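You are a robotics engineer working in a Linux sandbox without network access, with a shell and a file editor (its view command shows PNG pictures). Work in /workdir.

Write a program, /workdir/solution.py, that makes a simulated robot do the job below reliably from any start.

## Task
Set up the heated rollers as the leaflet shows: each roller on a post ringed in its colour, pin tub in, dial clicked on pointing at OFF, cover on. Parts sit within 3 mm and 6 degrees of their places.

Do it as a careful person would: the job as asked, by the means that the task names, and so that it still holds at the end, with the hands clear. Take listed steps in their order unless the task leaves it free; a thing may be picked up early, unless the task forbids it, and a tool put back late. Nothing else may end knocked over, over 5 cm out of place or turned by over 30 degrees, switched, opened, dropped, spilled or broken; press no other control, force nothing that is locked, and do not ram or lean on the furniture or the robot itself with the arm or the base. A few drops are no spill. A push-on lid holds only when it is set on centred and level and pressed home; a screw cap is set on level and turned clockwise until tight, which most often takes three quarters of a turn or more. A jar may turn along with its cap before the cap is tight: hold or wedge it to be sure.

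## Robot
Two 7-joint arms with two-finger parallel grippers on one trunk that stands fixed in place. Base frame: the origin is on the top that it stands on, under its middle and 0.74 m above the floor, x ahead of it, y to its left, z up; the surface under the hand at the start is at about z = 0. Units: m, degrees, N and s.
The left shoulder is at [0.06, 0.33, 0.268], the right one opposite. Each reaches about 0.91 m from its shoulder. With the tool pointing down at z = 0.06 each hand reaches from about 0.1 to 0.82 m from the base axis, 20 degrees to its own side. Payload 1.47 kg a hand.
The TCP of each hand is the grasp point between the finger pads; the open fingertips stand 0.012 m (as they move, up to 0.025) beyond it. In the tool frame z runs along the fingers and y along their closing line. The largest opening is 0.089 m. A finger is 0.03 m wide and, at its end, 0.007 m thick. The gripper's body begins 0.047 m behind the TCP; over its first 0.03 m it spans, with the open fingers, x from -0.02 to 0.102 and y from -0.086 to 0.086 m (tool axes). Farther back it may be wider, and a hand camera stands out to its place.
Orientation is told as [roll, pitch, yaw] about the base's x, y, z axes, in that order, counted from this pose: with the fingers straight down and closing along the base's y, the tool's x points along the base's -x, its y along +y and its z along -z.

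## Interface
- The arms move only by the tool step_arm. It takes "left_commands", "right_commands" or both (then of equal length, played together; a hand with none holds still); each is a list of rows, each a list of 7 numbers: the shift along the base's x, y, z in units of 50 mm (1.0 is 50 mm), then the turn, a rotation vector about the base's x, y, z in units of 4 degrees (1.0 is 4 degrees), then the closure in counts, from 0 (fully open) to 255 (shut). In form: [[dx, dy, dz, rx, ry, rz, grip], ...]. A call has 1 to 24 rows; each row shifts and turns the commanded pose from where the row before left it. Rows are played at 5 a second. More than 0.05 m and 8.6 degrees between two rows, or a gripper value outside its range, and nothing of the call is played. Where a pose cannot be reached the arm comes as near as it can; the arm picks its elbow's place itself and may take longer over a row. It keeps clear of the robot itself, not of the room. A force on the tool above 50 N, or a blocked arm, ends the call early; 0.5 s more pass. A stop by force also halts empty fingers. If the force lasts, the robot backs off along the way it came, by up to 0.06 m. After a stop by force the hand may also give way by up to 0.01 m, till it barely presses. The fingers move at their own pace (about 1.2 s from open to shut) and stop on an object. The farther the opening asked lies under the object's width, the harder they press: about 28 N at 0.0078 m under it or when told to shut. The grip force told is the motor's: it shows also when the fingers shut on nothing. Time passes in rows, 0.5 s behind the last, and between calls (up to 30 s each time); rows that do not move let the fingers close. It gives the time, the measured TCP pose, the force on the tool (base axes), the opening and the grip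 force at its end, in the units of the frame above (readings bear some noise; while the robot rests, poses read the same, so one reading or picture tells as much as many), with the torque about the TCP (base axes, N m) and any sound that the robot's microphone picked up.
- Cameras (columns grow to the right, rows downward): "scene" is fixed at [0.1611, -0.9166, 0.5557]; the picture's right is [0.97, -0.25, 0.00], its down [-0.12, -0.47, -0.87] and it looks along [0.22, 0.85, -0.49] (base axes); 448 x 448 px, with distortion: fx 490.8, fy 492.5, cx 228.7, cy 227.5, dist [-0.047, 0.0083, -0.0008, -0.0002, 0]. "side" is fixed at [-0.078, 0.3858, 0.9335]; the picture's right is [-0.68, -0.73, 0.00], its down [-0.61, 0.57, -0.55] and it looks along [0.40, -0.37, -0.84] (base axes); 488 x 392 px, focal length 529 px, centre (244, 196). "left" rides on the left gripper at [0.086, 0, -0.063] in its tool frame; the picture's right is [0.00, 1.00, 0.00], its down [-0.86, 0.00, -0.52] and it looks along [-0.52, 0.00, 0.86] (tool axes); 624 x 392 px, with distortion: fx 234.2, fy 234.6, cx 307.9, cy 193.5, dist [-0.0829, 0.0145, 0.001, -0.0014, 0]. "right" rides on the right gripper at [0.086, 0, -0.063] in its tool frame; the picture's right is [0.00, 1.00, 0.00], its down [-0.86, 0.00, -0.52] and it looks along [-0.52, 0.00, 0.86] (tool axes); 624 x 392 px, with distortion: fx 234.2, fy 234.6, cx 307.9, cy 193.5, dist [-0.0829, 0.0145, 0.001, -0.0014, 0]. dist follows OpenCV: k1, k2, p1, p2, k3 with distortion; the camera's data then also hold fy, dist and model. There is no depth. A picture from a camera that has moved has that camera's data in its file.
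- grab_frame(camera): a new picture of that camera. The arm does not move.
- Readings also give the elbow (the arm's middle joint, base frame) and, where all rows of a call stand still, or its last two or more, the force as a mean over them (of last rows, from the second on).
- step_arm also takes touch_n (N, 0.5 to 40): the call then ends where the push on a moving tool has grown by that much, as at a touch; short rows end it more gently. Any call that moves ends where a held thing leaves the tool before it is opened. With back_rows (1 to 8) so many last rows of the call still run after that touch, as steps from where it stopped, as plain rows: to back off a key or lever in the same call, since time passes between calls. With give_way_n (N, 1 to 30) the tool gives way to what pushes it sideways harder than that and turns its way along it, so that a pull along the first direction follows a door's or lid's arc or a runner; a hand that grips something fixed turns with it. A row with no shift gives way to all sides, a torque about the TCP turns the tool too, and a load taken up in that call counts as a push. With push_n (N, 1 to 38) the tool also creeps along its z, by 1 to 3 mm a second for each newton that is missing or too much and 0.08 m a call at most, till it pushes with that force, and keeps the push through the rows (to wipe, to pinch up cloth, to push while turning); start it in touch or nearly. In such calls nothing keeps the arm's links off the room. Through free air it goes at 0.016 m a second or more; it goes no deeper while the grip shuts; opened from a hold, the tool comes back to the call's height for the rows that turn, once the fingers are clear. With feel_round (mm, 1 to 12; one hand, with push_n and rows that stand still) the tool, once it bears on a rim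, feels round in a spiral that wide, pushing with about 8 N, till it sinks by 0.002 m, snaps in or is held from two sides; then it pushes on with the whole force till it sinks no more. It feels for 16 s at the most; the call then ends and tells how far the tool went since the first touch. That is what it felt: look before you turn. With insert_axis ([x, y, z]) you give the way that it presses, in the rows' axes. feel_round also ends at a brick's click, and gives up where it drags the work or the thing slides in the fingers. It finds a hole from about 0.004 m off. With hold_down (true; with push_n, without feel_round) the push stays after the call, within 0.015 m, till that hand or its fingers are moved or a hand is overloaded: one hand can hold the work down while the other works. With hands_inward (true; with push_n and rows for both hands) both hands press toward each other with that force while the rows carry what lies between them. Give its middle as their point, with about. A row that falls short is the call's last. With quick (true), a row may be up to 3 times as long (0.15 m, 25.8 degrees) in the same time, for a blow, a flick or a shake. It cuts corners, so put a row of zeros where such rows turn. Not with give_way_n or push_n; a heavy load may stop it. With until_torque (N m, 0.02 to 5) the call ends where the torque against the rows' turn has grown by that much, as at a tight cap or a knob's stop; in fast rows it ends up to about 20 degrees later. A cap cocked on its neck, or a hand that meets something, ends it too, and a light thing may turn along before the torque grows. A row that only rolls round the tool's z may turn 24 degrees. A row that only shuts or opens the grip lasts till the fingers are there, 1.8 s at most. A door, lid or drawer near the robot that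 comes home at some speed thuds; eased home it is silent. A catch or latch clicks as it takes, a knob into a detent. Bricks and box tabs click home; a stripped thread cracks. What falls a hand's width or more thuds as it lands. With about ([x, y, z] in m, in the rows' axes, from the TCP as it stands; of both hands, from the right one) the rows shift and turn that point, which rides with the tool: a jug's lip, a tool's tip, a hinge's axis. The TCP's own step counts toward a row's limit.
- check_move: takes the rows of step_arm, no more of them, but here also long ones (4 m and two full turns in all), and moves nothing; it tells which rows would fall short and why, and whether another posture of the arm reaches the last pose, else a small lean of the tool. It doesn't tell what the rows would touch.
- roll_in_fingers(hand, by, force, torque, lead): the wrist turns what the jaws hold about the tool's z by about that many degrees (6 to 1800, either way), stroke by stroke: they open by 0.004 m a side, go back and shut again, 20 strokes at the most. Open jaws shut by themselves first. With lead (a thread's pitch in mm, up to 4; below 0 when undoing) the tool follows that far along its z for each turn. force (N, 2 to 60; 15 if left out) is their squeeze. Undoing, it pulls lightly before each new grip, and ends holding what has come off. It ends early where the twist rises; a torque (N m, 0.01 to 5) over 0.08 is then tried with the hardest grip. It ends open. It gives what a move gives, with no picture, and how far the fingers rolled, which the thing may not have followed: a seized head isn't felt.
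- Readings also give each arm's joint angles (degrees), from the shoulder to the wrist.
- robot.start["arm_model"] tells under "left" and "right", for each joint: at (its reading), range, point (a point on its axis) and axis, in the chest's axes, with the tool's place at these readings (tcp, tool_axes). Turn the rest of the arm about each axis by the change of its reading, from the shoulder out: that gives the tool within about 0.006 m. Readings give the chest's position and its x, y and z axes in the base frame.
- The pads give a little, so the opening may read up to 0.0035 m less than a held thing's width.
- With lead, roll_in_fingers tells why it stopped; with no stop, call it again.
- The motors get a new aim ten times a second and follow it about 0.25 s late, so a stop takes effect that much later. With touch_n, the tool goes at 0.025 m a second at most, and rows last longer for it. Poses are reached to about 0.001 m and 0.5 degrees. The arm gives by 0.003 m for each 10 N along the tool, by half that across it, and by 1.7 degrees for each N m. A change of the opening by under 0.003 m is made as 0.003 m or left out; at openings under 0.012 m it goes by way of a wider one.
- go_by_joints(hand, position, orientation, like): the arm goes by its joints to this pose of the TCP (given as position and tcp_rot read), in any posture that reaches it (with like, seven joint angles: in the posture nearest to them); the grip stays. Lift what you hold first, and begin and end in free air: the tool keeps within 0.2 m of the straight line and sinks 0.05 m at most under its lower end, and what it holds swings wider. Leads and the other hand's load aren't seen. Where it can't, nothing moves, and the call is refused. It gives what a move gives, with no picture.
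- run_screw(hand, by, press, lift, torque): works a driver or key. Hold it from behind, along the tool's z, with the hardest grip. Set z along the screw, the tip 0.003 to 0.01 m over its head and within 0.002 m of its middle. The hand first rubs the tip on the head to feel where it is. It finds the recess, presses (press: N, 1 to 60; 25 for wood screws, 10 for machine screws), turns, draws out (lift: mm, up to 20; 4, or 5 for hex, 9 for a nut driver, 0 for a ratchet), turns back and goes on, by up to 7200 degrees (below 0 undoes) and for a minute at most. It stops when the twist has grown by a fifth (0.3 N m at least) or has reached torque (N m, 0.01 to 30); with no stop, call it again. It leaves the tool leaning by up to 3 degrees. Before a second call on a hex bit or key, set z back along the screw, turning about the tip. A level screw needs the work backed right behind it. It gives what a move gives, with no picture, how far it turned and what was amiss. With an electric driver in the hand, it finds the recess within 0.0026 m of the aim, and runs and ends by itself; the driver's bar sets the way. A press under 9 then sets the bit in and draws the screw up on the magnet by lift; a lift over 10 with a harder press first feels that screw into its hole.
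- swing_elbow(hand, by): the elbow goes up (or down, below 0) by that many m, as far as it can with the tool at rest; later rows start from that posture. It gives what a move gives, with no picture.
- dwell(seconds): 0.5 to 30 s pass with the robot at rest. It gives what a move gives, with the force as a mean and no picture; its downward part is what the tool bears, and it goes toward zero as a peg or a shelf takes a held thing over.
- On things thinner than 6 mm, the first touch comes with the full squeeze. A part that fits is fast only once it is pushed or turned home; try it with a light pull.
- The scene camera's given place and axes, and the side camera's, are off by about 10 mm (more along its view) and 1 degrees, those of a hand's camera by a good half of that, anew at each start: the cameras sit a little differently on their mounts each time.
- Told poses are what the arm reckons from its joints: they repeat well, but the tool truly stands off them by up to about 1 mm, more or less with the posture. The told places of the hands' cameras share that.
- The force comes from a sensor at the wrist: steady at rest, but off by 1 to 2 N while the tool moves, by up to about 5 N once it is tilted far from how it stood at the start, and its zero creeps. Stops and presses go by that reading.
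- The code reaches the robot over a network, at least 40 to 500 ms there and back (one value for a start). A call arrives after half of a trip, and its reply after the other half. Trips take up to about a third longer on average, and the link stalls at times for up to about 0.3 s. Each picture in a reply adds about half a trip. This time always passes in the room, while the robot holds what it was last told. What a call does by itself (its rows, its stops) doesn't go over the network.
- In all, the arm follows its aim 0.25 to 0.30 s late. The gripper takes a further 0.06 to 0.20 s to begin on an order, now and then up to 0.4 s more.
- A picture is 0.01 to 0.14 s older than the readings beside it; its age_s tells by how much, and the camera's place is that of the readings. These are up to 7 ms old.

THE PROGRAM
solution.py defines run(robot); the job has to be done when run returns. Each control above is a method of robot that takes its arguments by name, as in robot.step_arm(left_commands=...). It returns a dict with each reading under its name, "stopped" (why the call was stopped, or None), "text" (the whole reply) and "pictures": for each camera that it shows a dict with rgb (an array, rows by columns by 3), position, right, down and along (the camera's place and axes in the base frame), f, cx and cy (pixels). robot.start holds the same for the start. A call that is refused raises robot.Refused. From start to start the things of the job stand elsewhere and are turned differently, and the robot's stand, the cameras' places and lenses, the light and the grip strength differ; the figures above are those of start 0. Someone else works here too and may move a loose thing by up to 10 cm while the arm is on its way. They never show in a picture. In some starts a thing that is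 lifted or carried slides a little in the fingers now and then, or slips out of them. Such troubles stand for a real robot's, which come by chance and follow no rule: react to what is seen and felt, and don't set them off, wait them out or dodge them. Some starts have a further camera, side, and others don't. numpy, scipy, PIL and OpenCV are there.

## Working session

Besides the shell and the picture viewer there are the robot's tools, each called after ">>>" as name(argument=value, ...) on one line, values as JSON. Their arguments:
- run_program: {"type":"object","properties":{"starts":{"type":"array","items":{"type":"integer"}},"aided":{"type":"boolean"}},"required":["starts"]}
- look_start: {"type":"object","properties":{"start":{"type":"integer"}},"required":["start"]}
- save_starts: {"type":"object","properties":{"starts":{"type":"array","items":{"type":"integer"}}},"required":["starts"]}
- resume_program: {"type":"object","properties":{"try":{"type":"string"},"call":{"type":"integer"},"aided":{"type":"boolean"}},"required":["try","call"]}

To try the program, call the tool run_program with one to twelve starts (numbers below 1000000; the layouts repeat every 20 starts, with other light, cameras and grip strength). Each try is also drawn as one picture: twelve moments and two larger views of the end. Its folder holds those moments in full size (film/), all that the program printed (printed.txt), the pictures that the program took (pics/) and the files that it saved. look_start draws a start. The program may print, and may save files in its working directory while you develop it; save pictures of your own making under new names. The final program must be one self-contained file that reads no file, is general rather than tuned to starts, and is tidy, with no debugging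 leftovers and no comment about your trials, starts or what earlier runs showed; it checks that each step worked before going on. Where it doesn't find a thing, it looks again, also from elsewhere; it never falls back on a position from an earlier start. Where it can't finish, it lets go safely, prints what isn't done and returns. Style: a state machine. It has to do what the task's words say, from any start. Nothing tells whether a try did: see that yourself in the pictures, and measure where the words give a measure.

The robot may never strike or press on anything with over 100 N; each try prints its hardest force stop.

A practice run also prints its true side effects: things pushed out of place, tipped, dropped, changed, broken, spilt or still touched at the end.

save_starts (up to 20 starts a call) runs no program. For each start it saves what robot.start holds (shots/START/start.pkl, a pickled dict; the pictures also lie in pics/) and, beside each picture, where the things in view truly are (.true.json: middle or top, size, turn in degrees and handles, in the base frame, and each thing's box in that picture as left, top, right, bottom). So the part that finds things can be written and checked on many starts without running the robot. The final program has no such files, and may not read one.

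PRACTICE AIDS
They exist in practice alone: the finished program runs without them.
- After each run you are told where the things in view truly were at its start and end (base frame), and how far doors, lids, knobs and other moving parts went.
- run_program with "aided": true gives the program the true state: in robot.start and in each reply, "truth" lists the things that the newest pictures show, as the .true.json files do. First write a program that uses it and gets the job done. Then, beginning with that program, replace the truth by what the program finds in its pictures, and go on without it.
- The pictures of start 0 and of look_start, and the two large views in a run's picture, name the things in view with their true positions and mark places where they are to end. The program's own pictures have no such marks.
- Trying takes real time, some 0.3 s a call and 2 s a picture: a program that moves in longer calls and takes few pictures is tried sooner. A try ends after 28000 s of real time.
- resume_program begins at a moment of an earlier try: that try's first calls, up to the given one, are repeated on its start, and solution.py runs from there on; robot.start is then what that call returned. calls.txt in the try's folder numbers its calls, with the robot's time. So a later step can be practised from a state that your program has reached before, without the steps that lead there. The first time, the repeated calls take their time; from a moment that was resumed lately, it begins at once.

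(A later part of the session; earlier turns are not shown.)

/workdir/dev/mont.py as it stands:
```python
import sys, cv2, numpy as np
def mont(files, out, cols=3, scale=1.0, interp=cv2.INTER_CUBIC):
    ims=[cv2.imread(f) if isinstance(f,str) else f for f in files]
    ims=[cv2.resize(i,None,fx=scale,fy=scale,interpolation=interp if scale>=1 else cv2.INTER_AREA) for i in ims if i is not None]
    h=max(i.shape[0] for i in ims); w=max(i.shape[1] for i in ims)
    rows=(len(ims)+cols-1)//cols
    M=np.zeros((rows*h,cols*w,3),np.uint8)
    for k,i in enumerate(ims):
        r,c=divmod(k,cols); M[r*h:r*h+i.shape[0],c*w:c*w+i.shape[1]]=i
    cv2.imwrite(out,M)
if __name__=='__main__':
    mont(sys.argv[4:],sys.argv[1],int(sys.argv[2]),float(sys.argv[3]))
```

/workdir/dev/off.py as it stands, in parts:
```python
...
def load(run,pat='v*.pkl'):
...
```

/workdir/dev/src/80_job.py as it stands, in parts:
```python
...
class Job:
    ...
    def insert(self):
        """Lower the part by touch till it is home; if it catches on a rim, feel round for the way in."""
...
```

```bash
cd /workdir/runs/030_start2028; ls pics | grep png | sort -n | tr '\n' ' ' | cut -c1-900; python - <<'E'
import sys,glob,cv2,json,numpy as np
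sys.path.insert(0,'/workdir/dev')
from mont import mont
ims=[]
P=sorted(glob.glob('pics/*.png'),key=lambda f:int(f.split('/')[-1].split('_')[0]))
t=np.array([0.597,0.071,0.016]); C=[]
for f in P[-60:]:
    j=json.load(open(f[:-3]+'json')); q=(t-j['position'])@np.array([j['right'],j['down'],j['along']]).T
    u=q[:2]/q[2]*j['f']+(j['cx'],j['cy'])
    if q[2]>0 and 60<u[0]<560 and 30<u[1]<280: C.append((q[2],f))
print([(round(a,2),b) for a,b in sorted(C)[:10]])
mont([f for _,f in sorted(C)[:12:2]],'/tmp/m.png',2,1.2)
E
```

```text
000_left.png 000_right.png 000_scene.png 000_side.png 006_right.png 010_right.png 013_right.png 017_right.png 021_right.png 025_right.png 028_right.png 032_right.png 035_right.png 040_left.png 044_left.png 047_left.png 051_left.png 055_left.png 059_left.png 062_left.png 066_left.png 069_left.png 076_left.png 088_left.png 091_left.png 102_left.png 113_right.png 124_right.png 127_right.png 137_right.png 145_left.png 156_left.png 159_left.png 170_left.png 176_left.png 187_left.png 190_left.png 199_left.png 206_left.png 216_left.png 220_left.png 229_left.png 233_left.png 236_left.png 242_left.png 253_left.png 256_left.png 266_left.png 272_left.png 285_left.png 289_left.png 292_left.png 295_left.png 298_left.png 301_left.png 304_left.png 308_left.png 311_left.png 315_right.png 318_right.png 321_right.png 325_right.png 330_left.png 333_left.png 339_left.png 350_left.png 353_left.png 362_left.p
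[(np.float64(0.31), 'pics/970_right.png'), (np.float64(0.32), 'pics/1093_right.png'), (np.float64(0.33), 'pics/964_right.png'), (np.float64(0.33), 'pics/953_right.png'), (np.float64(0.35), 'pics/1071_left.png'), (np.float64(0.35), 'pics/1002_left.png'), (np.float64(0.35), 'pics/1050_left.png'), (np.float64(0.35), 'pics/913_left.png'), (np.float64(0.35), 'pics/1097_left.png'), (np.float64(0.38), 'pics/1080_left.png')]
```

View /tmp/m.png

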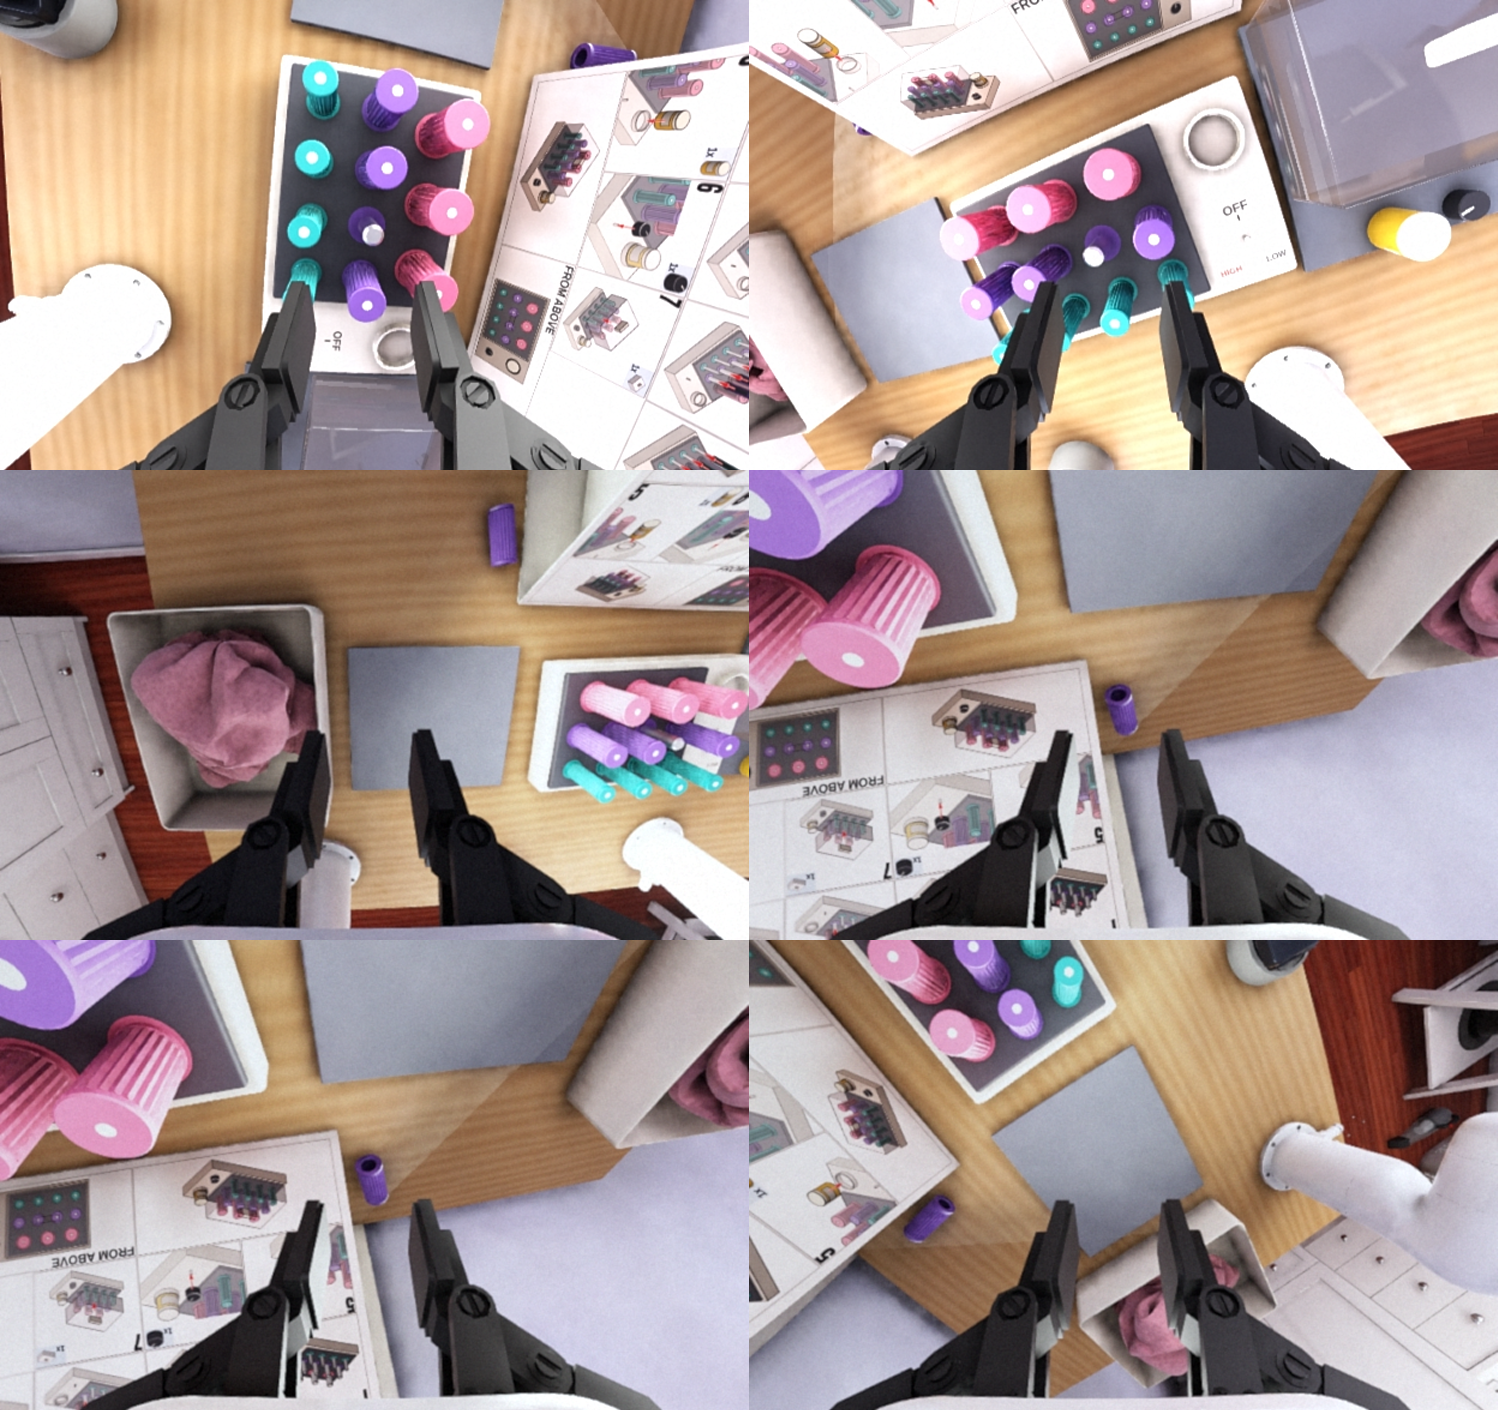

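```bash
cd /workdir; cp solution.py dev/final_030.py; cd dev; cp -r src src_bak9; cat src/20_gripper.py; grep -n '\.width' src/*.py debug.py | cut -c1-170; cat sim.py | head -60
```

```text
# ---------------------------------------------------------------- the gripper's shape

FULL_OPENING = 0.089
TOOL_DOWN = np.diag([-1.0, 1.0, -1.0])
KNUCKLE_LENGTH = 0.055


def knuckle_angle(opening):
    return np.arcsin((opening / 2 - 0.009) / KNUCKLE_LENGTH)


def tip_reach(opening):
    """How far the fingertips stand beyond the TCP."""
    return KNUCKLE_LENGTH * np.cos(knuckle_angle(opening)) - 0.030


def link_bar(start, end, half_width, half_thickness):
    start, end = np.r_[0, start], np.r_[0, end]
    frame = Pose(start, turn_between(UP, unit(end - start)))
    low = np.array([-half_width, -half_thickness, -0.003])
    return Box(frame, low, -low + UP * np.linalg.norm(end - start))


def finger_solids(opening):
    """Both fingers with their links, in the tool frame."""
    y, tip = opening / 2, tip_reach(opening)
    swing = knuckle_angle(opening) + np.radians(40)
    hub = np.array([0.035, -0.091])
    bulge = hub + 0.047 * np.array([np.sin(swing), np.cos(swing)])
    inner, outer = np.array([y + 0.011, tip - 0.046]), np.array([y + 0.026, tip - 0.061])
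    one = [Box(Pose(), (-0.016, y, tip - 0.040), (0.016, y + 0.007, tip)),
           Box(Pose(), (-0.008, y + 0.007, tip - 0.045), (0.008, y + 0.0135, tip - 0.009)),
           link_bar(inner, (0.020, -0.076), 0.015, 0.008),
           link_bar(inner, outer, 0.007, 0.008),
           link_bar(outer, bulge, 0.006, 0.006),
           link_bar(bulge, hub, 0.006, 0.006)]
    other_side = Pose(R=turn(UP * np.pi))
    return one + [Box(other_side @ box.pose, -box.half, box.half) for box in one]


PALM_SOLIDS = [Box(Pose(), (-0.020, -0.038, -0.062), (0.020, 0.038, -0.047)),
               Box(Pose(), (-0.022, -0.052, -0.085), (0.022, 0.052, -0.062)),
               Box(Pose(), (-0.032, -0.052, -0.110), (0.032, 0.052, -0.085))]
WRIST_SOLIDS = [Cylinder(Pose(), 0.043, -0.180, -0.110),
                Box(Pose(), (-0.062, -0.016, -0.135), (-0.030, 0.016, -0.085)),
                Box(Pose(), (0.070, -0.014, -0.082), (0.104, 0.014, -0.047)),
                rod(np.array([0.086, 0, -0.068]), np.array([0.030, 0, -0.135]), 0.007)]


@lru_cache(maxsize=None)
def gripper_skin(opening_mm):
    """Points on the hand, in the tool frame."""
    fingers = finger_solids(opening_mm / 1000)
    tips = [box.skin(0.0055) for box in fingers[0:2] + fingers[6:8]]
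    rest = [solid.skin(0.016) for solid in fingers[2:6] + fingers[8:] + PALM_SOLIDS + WRIST_SOLIDS]
    points = np.concatenate(tips + rest)
    return points[distances(PALM_SOLIDS + WRIST_SOLIDS, points) > -0.002]


src/50_parts.py:24:        self.width = 2 * radius
src/75_plan.py:14:    tip, found = tip_reach(kind.width), []
src/75_plan.py:120:        width = round(self.kind.width * 1000)
src/80_job.py:129:        return abs(self.arm.opening - self.plan.part.kind.width) < 0.0045
src/80_job.py:273:        arm.grip(kind.width + SLACK)
src/80_job.py:364:            arm.grip(DIAL.width + SLACK)
src/80_job.py:412:        self.arm.grip(part.kind.width + SLACK)
src/80_job.py:426:            arm.grip(max(arm.opening, self.plan.part.kind.width + SLACK))
src/80_job.py:450:            self.arm.grip(self.plan.part.kind.width + SLACK)
from off import *
import re
NAMES={'pink roller':'pink hair','purple roller':'purple hair','teal roller':'teal hair','pin tub':'pin tub','dial':'heat dial','cover':'roller cover'}
def first_world(run):
    for line in open(f'/workdir/runs/{run}/log.txt'):
        m=re.search(r'STATE choose s(\d+)',line)
        if m: return restore(run,m[1])
def swing(self,posture,tool,solids,balls):
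    for r in self.chain.routes(self.posture,posture,solids,balls):
        self.posture,self.pose=posture,tool; return True
    return False
Arm.swing=swing; Arm.can_move=lambda s,*g:True
_S=np.concatenate([s.skin(0.005) for s in finger_solids(0.040)+PALM_SOLIDS+WRIST_SOLIDS])
def can_reach(self,tool):
    P=tool.at(_S); P=P[P[:,2]<0.16]; d=np.array([from_column(p) for p in P]); a=np.abs(np.degrees(np.arctan2(d[:,1],d[:,0])))
    can_reach.n+=1
    return (np.linalg.norm(d,axis=1)>np.interp(a,[40,80],[0.079,0.0675])).all()
can_reach.n=0
Arm.can_reach=can_reach
def log_plan(best):
    import off
    part=best.part
    off.log('PLAN', part.kind.name, part.pose.p, 'tilt %.0f' % part.pose.tilt, best.arm.side, 'phi %.0f' % (np.sign(best.hold.R[2, 0] + 1e-6) * degrees_between(-best.hold.axis, UP)), 'cost %.1f' % best.cost, 'seat' if best.goal.seat else (best.goal.pose.p, round(best.goal.pose.tilt)), 'STEEP' * bool(best.contact.steep), np.degrees(best.contact.posture).round())
def simulate(job,verbose=False):
    import off
    out=[]; off.log=lambda *a: out.append(' '.join(map(str,a)))
    for p in job.world.parts: p.sure=True
    job.world.dial_clicked=True; t0=time.time()
    for k in range(60):
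        job.inspected=True
        try:
            st=job.choose()
            if st is None: break
            if st==job.choose_harder: job.choose_harder()
            pl=job.plan; log_plan(pl); job.use(pl.arm)
            if not job.reach_over(pl.contact,job.world.solids(),HAND_BALLS): continue
            job.carry()
        except Trouble as t:
            out.append('TROUBLE %s'%t); break
        pl.part.seat,pl.part.pose=pl.goal.seat,pl.goal.pose
    print('  %d plans %.0fs oracle %d'%(sum('PLAN' in x for x in out),time.time()-t0,can_reach.n),flush=True); can_reach.n=0
    for i,x in enumerate(out):
        c=re.search(r'cost ([\d.]+)',x)
        if verbose or not c or float(c[1])>4.0 or 'seat' not in x: print('   ',i,re.sub(r' +',' ',x.replace('PLAN ','').replace(' roller',''))[:170],flush=True)
if __name__=='__main__':
    for run in sys.argv[1:]:
        print(run); simulate(first_world(run))
```

```bash
cd /workdir/runs/030_start2205; awk '{printf "%s:%s:%s ",$1,$2,substr($4,1,2)}' calls.txt | tr ' ' '\n' | grep gr | tr '\n' ' '; echo; ls pics | grep png | sort -n | tr '\n' ' '
```

```text
6:7.4:gr 9:13.2:gr 12:15.7:gr 15:19.3:gr 18:24.1:gr 21:31.5:gr 24:34.5:gr 27:40.4:gr 30:43.3:gr 34:51.7:gr 37:56.7:gr 40:59.5:gr 43:63.0:gr 46:67.4:gr 49:75.2:gr 52:78.2:gr 55:84.2:gr 58:87.1:gr 64:122.4:gr 74:136.2:gr 77:138.7:gr 86:152.1:gr 92:159.9:gr 98:166.7:gr 101:175.2:gr 104:178.0:gr 107:181.8:gr 110:186.2:gr 113:190.3:gr 116:193.0:gr 119:196.8:gr 122:201.5:gr 126:206.5:gr 129:209.2:gr 132:213.0:gr 135:217.7:gr 142:255.6:gr 152:270.4:gr 155:272.9:gr 164:286.0:gr 167:290.4:gr 173:306.3:gr 183:321.5:gr 186:324.0:gr 195:337.4:gr 201:353.0:gr 211:367.0:gr 214:369.4:gr 223:382.8:gr 226:389.0:gr 229:394.7:gr 237:417.0:gr 247:431.2:gr 250:433.6:gr 259:447.7:gr 266:462.3:gr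 276:478.0:gr 279:480.5:gr 288:494.0:gr 294:505.2:gr 304:518.7:gr 307:521.1:gr 315:533.5:gr 324:559.6:gr 334:573.9:gr 337:576.2:gr 345:589.0:gr 353:613.6:gr 363:627.4:gr 378:661.9:gr 391:679.1:gr 394:681.5:gr 402:694.5:gr 409:728.0:gr 420:745.1:gr 432:763.9:gr 442:778.1:gr 445:780.6:gr 454:793.9:gr 463:832.0:gr 473:848.1:gr 485:871.8:gr 495:886.7:gr 498:889.1:gr 506:901.8:gr 512:913.0:gr 522:928.6:gr 528:935.3:gr 531:938.4:gr 539:948.1:gr 542:951.7:gr 545:960.4:gr 548:963.3:gr 551:967.7:gr 554:971.6:gr 559:978.2:gr 562:986.4:gr 565:989.3:gr 568:993.7:gr 571:997.6:gr 574:1001.4:gr 577:1004.4:gr 580:1007.3:gr 583:1011.9:gr 587:1018.9:gr 590:1021.8:gr 593:1024.9:gr 596:1029.5:gr 603:1067.9:gr 613:1081.1:gr 616:1084.1:gr 625:1094.9:gr 631:1102.6:gr 641:1118.7:gr 644:1121.6:gr 652:1132.1:gr 662:1147.3:gr 665:1151.7:gr 668:1159.4:gr 671:1161.9:gr 674:1166.6:gr 677:1170.3:gr 683:1179.3:gr 693:1192.5:gr 696:1195.4:gr 704:1204.5:gr 707:1207.2:gr 710:1215.1:gr 713:1217.6:gr 716:1222.3:gr 719:1226.0:gr 
000_left.png 000_right.png 000_scene.png 000_side.png 007_right.png 011_right.png 014_right.png 018_right.png 022_right.png 026_right.png 029_right.png 033_right.png 036_right.png 041_left.png 045_left.png 048_left.png 052_left.png 056_left.png 060_left.png 063_left.png 067_left.png 070_left.png 077_left.png 089_left.png 092_left.png 103_left.png 110_left.png 116_left.png 120_left.png 123_left.png 126_left.png 130_left.png 133_left.png 136_left.png 140_left.png 143_left.png 148_right.png 151_right.png 154_right.png 158_right.png 166_left.png 177_left.png 180_left.png 190_left.png 193_left.png 200_left.png 211_left.png 214_left.png 224_left.png 230_left.png 241_left.png 244_left.png 254_left.png 257_left.png 261_left.png 270_right.png 280_right.png 283_right.png 293_right.png 300_left.png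 311_left.png 314_left.png 324_left.png 330_left.png 341_left.png 344_left.png 352_left.png 362_right.png 372_right.png 375_right.png 384_right.png 393_left.png 403_left.png 419_right.png 432_right.png 436_right.png 444_right.png 452_left.png 463_left.png 476_left.png 486_left.png 489_left.png 498_left.png 508_right.png 518_right.png 531_right.png 541_right.png 544_right.png 552_right.png 558_right.png 569_right.png 575_right.png 578_right.png 586_right.png 589_right.png 592_right.png 595_right.png 599_right.png 602_right.png 607_right.png 610_right.png 613_right.png 616_right.png 619_right.png 622_right.png 625_right.png 628_right.png 631_right.png 636_left.png 639_left.png 642_left.png 645_left.png 652_right.png 663_right.png 666_right.png 675_right.png 681_right.png 691_right.png 694_right.png 703_right.png 713_right.png 716_right.png 719_right.png 722_right.png 725_right.png 728_right.png 734_right.png 745_right.png 748_right.png 756_right.png 759_right.png 762_right.png 765_right.png 768_right.png 771_right.png 
```

```bash
cd /workdir; cmp solution.py dev/final_030.py && echo same; wc solution.py; ls; ls runs | tail -15; cat dev/endcheck.py; ls runs/030_start2159; ls runs/030_start2159/film
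```

```text
same
  2305  13636 114749 solution.py
dev
pics
runs
shots
solution.py
start0
view
028_start1216
028_start1237
029_start1171
030_start2004
030_start2028
030_start2050
030_start2072
030_start2094
030_start2115
030_start2138
030_start2159
030_start2171
030_start2183
030_start2205
030_start2221
from off import *
def check(name,h,pink,purple,teal,tub,cover,dial):
    H=Pose.flat(h[0]/1000,h[1]/1000,np.radians(h[2]))
    got={'pink roller':pink,'purple roller':purple,'teal roller':teal,'pin tub':[tub],'dial':[dial[:2]],'cover':[cover[:2]]}
    def errs(H):
        return {k.name:[min(np.linalg.norm((H@s).p[:2]*1000-np.array(g)) for g in got[k.name]) for s in k.seats] for k in KINDS}
    # the told yaw is rounded to a degree: take the best within that rounding
    best=min((errs(Pose.flat(h[0]/1000,h[1]/1000,np.radians(h[2]+d))) for d in np.linspace(-.5,.5,11)),key=lambda e:sum(np.sum(np.square(v)) for v in e.values()))
    print(name,' '.join('%s %.1f'%(k[:4],max(v)) for k,v in best.items()),'| dial',(dial[2]-h[2]+180)%360-180,'cover',(cover[2]-h[2]+90)%180-90)
if __name__=='__main__':
  check(1000,(275,-77,-144),[(399,-57),(285,-139),(342,-98)],[(330,-35),(239,-100),(376,-2),(286,-68)],[(253,-22),(344,43),(207,-55),(298,11)],(205,-192),(310,-52,36),(145,-109,-144))
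  check(1021,(343,-88,-87),[(394,27),(401,-113),(397,-42)],[(344,-130),(335,39),(338,-18),(341,-74)],[(282,-20),(279,36),(288,-133),(285,-77)],(402,-209),(341,-47,-87),(300,-214,-87))
  check(1042,(283,-63,167),[(379,-143),(311,-127),(243,-112)],[(406,-89),(351,-76),(297,-64),(243,-52)],[(418,-35),(255,3),(310,-10),(364,-22)],(149,-85),(325,-73,-13),(173,14,167))
  check(1063,(262,-155,-4),[(153,-91),(224,-96),(293,-100)],[(191,-153),(304,-159),(136,-149),(247,-156)],[(188,-208),(300,-215),(133,-205),(245,-212)],(388,-110),(221,-152,-4),(382,-212,-4))
  check(1085,(282,-145,-7),[(248,-84),(179,-75),(317,-93)],[(268,-146),(324,-153),(212,-138),(157,-131)],[(150,-186),(261,-201),(206,-194),(317,-208)],(413,-110),(242,-139,-7),(399,-211,-8))
  check(1106,(326,-76,79),[(263,-107),(250,-176),(276,-37)],[(336,-36),(304,-200),(314,-145),(326,-91)],[(370,-156),(391,-46),(380,-101),(359,-210)],(299,55),(319,-119,-101),(399,36,79))
  check(1127,(256,40,-89),[(312,12),(312,82),(311,152)],[(253,110),(252,166),(254,54),(254,-3)],[(199,-3),(198,53),(197,166),(198,110)],(310,-84),(255,81,-89),(207,-84,-90))
  check(1149,(297,-96,-165),[(351,-140),(284,-158),(419,-122)],[(255,-105),(309,-90),(364,-76),(419,-62)],[(404,-8),(295,-36),(242,-50),(350,-22)],(190,-177),(338,-85,14),(164,-79,-167))
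  check(1171,(295,-92,-14),[(200,-11),(335,-44),(267,-27)],[(172,-63),(226,-77),(335,-104),(281,-91)],[(267,-145),(213,-132),(158,-118),(322,-158)],(428,-71),(255,-81,-14),(403,-171,-12))
  check(1193,(282,-67,3),[(236,-14),(307,-10),(167,-18)],[(324,-67),(212,-73),(268,-70),(156,-76)],[(326,-123),(159,-132),(271,-125),(215,-129)],(402,-9),(241,-69,3),(408,-110,3))
  check(1216,(296,22,-83),[(346,71),(355,2),(338,140)],[(285,92),(292,36),(279,147),(299,-20)],[(242,-27),(223,140),(230,85),(236,29)],(363,-94),(291,63,-83),(261,-107,-84))
  check(1237,(285,18,-96),[(345,54),(337,-16),(353,123)],[(278,-24),(297,143),(285,32),(291,87)],[(241,149),(235,94),(223,-17),(229,38)],(324,-112),(289,59,-96),(222,-100,-96))
calls.txt
film
film.png
pics
printed.txt
solution.py
00_0s.png
01_31s.png
02_71s.png
03_100s.png
04_154s.png
05_216s.png
06_272s.png
07_374s.png
08_462s.png
09_570s.png
10_790s.png
11_859s.png
```

```bash
cd /workdir; for d in runs/030_*; do echo == $d; cat $d/printed.txt | tail -8; done; tail -3 runs/030_start2159/calls.txt; ls runs/030_start2159/pics | tail -5
```

```text
== runs/030_start2004
carry: the left hand did not arrive (stopped in row 5 (left hand): the held thing left the tool; the commanded pose is now the measured one)
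approach: the pink roller is not to be seen where it was
The heated rollers are set up.
== runs/030_start2028
choose_harder: no purple roller can be reached
choose_harder: no purple roller can be reached
choose_harder: no purple roller can be reached
choose_harder: no purple roller can be reached
choose_harder: no purple roller can be reached
choose_harder: no purple roller can be reached
choose_harder: no purple roller can be reached
Not done: purple roller, pin tub, dial, cover
== runs/030_start2050
carry: the left hand did not arrive (stopped in row 4 (left hand): the held thing left the tool; the commanded pose is now the measured one)
The heated rollers are set up.
== runs/030_start2072
The heated rollers are set up.
== runs/030_start2094
The heated rollers are set up.
== runs/030_start2115
The heated rollers are set up.
== runs/030_start2138
The heated rollers are set up.
== runs/030_start2159
The heated rollers are set up.
== runs/030_start2171
The heated rollers are set up.
== runs/030_start2183
The heated rollers are set up.
== runs/030_start2205
approach: the pink roller is not to be seen where it was
inspect: something does not sit right on the heater
The heated rollers are set up.
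== runs/030_start2221
The heated rollers are set up.
487 854.7 s step_arm
488 855.1 s grab_frame
489 859.1 s go_by_joints
531_right.png
534_right.json
534_right.png
537_right.json
537_right.png
```

```bash
cd /workdir/dev; cat src/75_plan.py
```

```text
# ---------------------------------------------------------------- planning

ROLLS = [Pose(R=turn(UP * np.radians(15 * k))) for k in range(24)]
ALL_HEADINGS = np.radians(np.arange(0, 360, 30))
SLACK, LEAST_GAP, CLEAR_OF_COLUMN = 0.010, 0.002, 0.21
HOVER, OVER_BINS, CLEAR_HEIGHT = 0.05, 0.135, 0.155


@lru_cache(maxsize=None)
def holds(kind, lying):
    """The ways to hold such a part to put it down upright or lying, the surest first:
    each a cost and the tool's pose in the part's frame."""
    tip, found = tip_reach(kind.width), []
    line = np.outer(np.arange(kind.grip_low + 0.0005, kind.height, 0.001), UP)
    body = np.concatenate([solid.skin(0.008) for solid in kind.solids(Pose())])
    best_tilt, best_height = (90, kind.height / 2) if lying else (0, kind.height)
    for tilt in range(-150, 181, 15):
        R = turn(Y_AXIS * np.radians(tilt)) @ TOOL_DOWN
        sine, cosine = np.abs(R[[0, 2], 2])
        # The shallower bites let the pads' corners pass the axis of a lying part and yet stay off the table.
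        dips = [kind.radius - 0.0035] * int(sine > 0.4) + [0.0055] * int(sine > 0.8)
        for dip, bite in [(1, 0.010)] + [(dip, (dip - 0.016 * cosine) / sine) for dip in dips]:
            ways = []
            for anchor in line[::-1]:
                hold = Pose(anchor + R[:, 2] * (bite - tip), R)
                x, _, z = hold.local(line).T
                touching = line[(np.abs(x) < 0.013) & (z < tip - 0.002) & (z > tip - 0.038), 2]
                lowest = hold.at(UP * tip)[2] - 0.016 * sine
                if (len(touching) >= 6 and (abs(tilt) >= 90 or lying or lowest > kind.grip_low + 0.003)
                        and distances(PALM_SOLIDS, hold.local(body)).min() > 0.006):
                    cost = (abs(abs(tilt) - best_tilt) / 30 + 0.7 * (tilt < 0) + 0.1 * max(0, 20 - len(touching))
                            + 20 * max(0, abs(touching.mean() - best_height) - 0.010) + 0.7 * (dip < 0.006))
                    ways.append((cost, hold))
            lower = ways[len(ways) * (5 if lying else 3) // 6:]
            found += sorted(ways, key=lambda way: way[0])[:1] + lower[:len(ways) > 20]
    return sorted(found, key=lambda way: way[0])


def load_balls(kind, hold):
    """The hand's balls together with some that cover the part in it, even if that swivels."""
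    solid = kind.solids(hold.inverse())[0]
    half = solid.half if isinstance(solid, Box) else solid.half[[0, 0, 1]]
    counts = np.ceil(half / half.min()).astype(int)
    middles = solid.pose.at(grid(*[(2 * np.arange(n) + 1 - n) * h / n for h, n in zip(half, counts)]))
    return np.r_[HAND_BALLS, np.c_[middles, np.full(len(middles), 1.3 * half.min())], [[*PADS.p, 0.7 * kind.height]]]


def from_column(place):
    """The level line from the nearer column's axis to the place."""
    return (place - LEFT_COLUMN_FOOT * (1, np.copysign(1, place[1]), 0)) * (1, 1, 0)


def is_near_column(tool):
    return np.linalg.norm(from_column(tool.p)) < CLEAR_OF_COLUMN


def hover_over(tool, steep):
    """The tool drawn back from a part: straight up if steep, else square to the fingers' closing line
    and away from a near column."""
    away, across = from_column(tool.p), tool.R[:, 1]
    back = UP + 0.7 * unit(away) * ramp(np.linalg.norm(away), 0.16, 0.10)
    return tool.shifted(HOVER * (UP if steep else unit(back - across * (across @ back))))


def lift_needed(tool, kind=None, hold=None):
    """How far the tool has to rise till neither the hand nor the part that it holds can meet the parts on the table."""
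    points = [tool.at(gripper_skin(50))]
    if kind:
        dangling = tool.at([PADS.p]) - 0.85 * kind.height * UP
        points += [dangling] + [solid.corners() for solid in kind.solids(tool @ hold.inverse())]
    return max(0, CLEAR_HEIGHT - np.concatenate(points)[:, 2].min())


def way_up(tool, steep, *load):
    """Three tool poses that lead from a part to free air. Near a column they lead forward too;
    if steep, only once above the bins."""
    hover = hover_over(tool, steep)
    bend = hover.shifted(UP * max(0, OVER_BINS - hover.p[2]) * steep)
    x, y, _ = from_column(bend.p)
    forward = np.sqrt(CLEAR_OF_COLUMN ** 2 - y ** 2) - x if is_near_column(bend) else 0
    return hover, bend, bend.shifted([forward, 0, lift_needed(bend, *load)])


def end_view_poses(part, screens):
    """Yields lists of tool poses from which the camera sees an end of the part, the best views first."""
    ends = [(part.pose.at(UP * z), sign * part.pose.axis) for sign, z in ((1, part.kind.height), (-1, 0))]
    for end, outward in sorted(ends, key=lambda end: abs(end[0][0] + 0.2 * end[1][0] - 0.35)):
        for distance, lift in ((0.26, 0.9), (0.33, 0.8), (0.3, 1.4)) if outward[2] > -0.3 else ():
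            eyes = [end + distance * unit(outward + lift * UP + aside * np.cross(UP, outward))
                    for aside in (0, 0.5, -0.5)]
            eyes = [eye for eye in eyes if not any(crosses(solid, end[None], eye, 0.004)[0] for solid in screens)]
            if eyes:
                yield [tool for eye in eyes for tool in view_poses(eye, end, ALL_HEADINGS)]


class Contact:
    """The tool's pose where it takes or leaves a part, its way up from there, and the posture at that way's top."""

    def __init__(self, tool, steep, way, posture, cost):
        self.tool, self.steep, self.way, self.posture, self.cost = tool, steep, way, posture, cost


class Plan:
    """An arm takes the part at the contact, with the tool at hold in the part's frame, and brings it to the goal."""

    def __init__(self, part, arm, hold, contact, goal, cost):
        self.part, self.arm, self.hold, self.contact, self.goal, self.cost = part, arm, hold, contact, goal, cost


class Planner:
    """Finds how to move one part among everything else."""

    def __init__(self, world, part, robot_parts, tight):
        """robot_parts tells for each arm what of the robot is in its way.
        If they are drawn tight, the robot is asked about each pose near a column."""
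        self.part, self.kind, self.robot_parts, self.tight = part, part.kind, robot_parts, tight
        self.floor = [TABLE] + world.boards + heater_solids(world.heater)[:1]
        self.solids = world.furnishings + heater_solids(world.heater)[1:] + world.part_solids(part) + [BACK_WALL]
        width = round(self.kind.width * 1000)
        closed = gripper_skin(width)
        self.skin = np.r_[gripper_skin(width + round(SLACK * 1000)), closed[closed[:, 2] > 0.015]]

    def hand_room(self, arm, hold, pose, least_gap):
        """The least gap round the hand on its way down to the part at this pose, and whether that way is steep.
        The gap is -1 if the hand comes too near anything or the part would meet something on that way."""
        tool = pose @ hold
        if abs(tool.R[2, 1]) > 0.42 or tool.axis[2] > 0.1 or arm.has_failed(tool):
            return -1, False
        skin = tool.at(self.skin)
        if distances(self.floor, skin[skin[:, 2] < BODY_TOP + 0.003]).min(initial=1) < 1.15 * least_gap:
            return -1, False
        body = self.kind.solids(pose)[0]
        around = [solid for solid in self.solids + self.floor if body.distance(solid.pose.p) > 0]
        for steep in (False, True) if is_near_column(tool) else (False,):
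            way = np.array([stop.p for stop in (tool, *way_up(tool, steep))]) - tool.p
            gap = swept_gap(self.solids + self.robot_parts[arm], skin, way, least_gap)
            way[0] = 0.4 * way[1]
            if gap > least_gap and swept_gap(around, body.skin(0.016), way, -0.004) > -0.004:
                return gap, steep
        return -1, False

    def contacts(self, arm, hold, pose, rolls, least_gap=LEAST_GAP):
        """The best contacts, cheapest first, for these rolls of the hold about the part at this pose.
        Their keys are the roll and whether the wrist is flipped, which can't be changed with a load."""
        tools = [pose @ ROLLS[roll] @ hold for roll in rolls]
        rooms = [self.hand_room(arm, ROLLS[roll] @ hold, pose, least_gap) for roll in rolls]
        gaps, steeps = map(np.array, zip(*rooms))
        usable = np.flatnonzero(gaps > least_gap)
        if not len(usable):
            return {}
        owner, q = arm.chain.postures(np.array([tools[i].p for i in usable]), np.array([tools[i].R for i in usable]))
        if not len(q):
            return {}
        owner = usable[owner]
        ways = {i: way_up(tools[i], steeps[i], self.kind, hold) for i in usable}
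        solids = self.solids + self.robot_parts[arm] + self.floor
        strain, gap = arm.chain.strain(q), np.inf
        for shift in np.diff([[stop.p for stop in (tools[i], *ways[i])] for i in owner], axis=1).transpose(1, 0, 2):
            if shift.any():
                q, gap_now = arm.chain.follow(q, shift, solids)
                gap = np.minimum(gap, gap_now)
        cost = (np.maximum(strain, arm.chain.strain(q)) + 2 * ramp(gaps[owner], 0.012, 0) ** 2 + 2 * ramp(gap, 0.03, 0)
                + 0.1 * np.abs(q - arm.posture).max(1))
        found = {}
        for k in np.argsort(cost):
            i = owner[k]
            if gap[k] > 0.005 and not arm.has_failed(tools[i], q[k]):
                found.setdefault((rolls[i], is_flipped(q[k])), Contact(tools[i], steeps[i], ways[i], q[k], cost[k]))
        return {key: contact for key, contact in found.items()
                if not (self.tight and is_near_column(contact.tool)) or arm.can_reach(contact.tool)}

    def leaves(self, arm, hold, goal):
        """The rolls and contacts at which the arm can leave at the goal the part that it holds now.
        If there are none with room to spare, the fingers may come right up to what is there."""
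        for least_gap in (LEAST_GAP, -0.001):
            contacts = self.contacts(arm, hold, goal.pose, self.kind.alike, least_gap)
            found = [(roll, contact) for (roll, flipped), contact in contacts.items()
                     if flipped == is_flipped(arm.posture)]
            if found:
                return found
        return []

    def join(self, arm, hold, hold_cost, takes, leaves, goal, most_cost):
        """The cheapest plan of a take and a leave that fit each other and have an open way between them, or None."""
        pairs = [(hold_cost + take.cost + leave.cost, roll, take, leave)
                 for (roll, flipped), take in takes.items() for (end_roll, end_flipped), leave in leaves.items()
                 if flipped == end_flipped and (end_roll - roll) % 24 in self.kind.alike]
        solids = self.solids + self.robot_parts[arm] + [TABLE, ANY_PART]
        for cost, roll, take, leave in sorted(pairs, key=lambda pair: pair[0])[:3]:
            balls = load_balls(self.kind, ROLLS[roll] @ hold)
            if cost < most_cost and any(arm.chain.routes(take.posture, leave.posture, solids, balls)):
                return Plan(self.part, arm, ROLLS[roll] @ hold, take, goal, cost)
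        return None

    def plan(self, arms, goals, most_cost):
        """The best way to take the part and bring it to one of the goals; None if there is none."""
        best = None
        for hold_cost, hold in holds(self.kind, goals[0].pose.tilt > 45) if goals else ():
            if hold_cost + 1.2 > most_cost:
                break
            for arm in arms:
                takes = self.contacts(arm, hold, self.part.pose, self.kind.grips)
                for goal in goals if takes else ():
                    leaves = self.contacts(arm, hold, goal.pose, self.kind.grips)
                    plan = self.join(arm, hold, hold_cost, takes, leaves, goal, most_cost)
                    if plan:
                        best, most_cost = plan, plan.cost
                        break
                if best and best.cost < hold_cost + 2:
                    break
        return best
```

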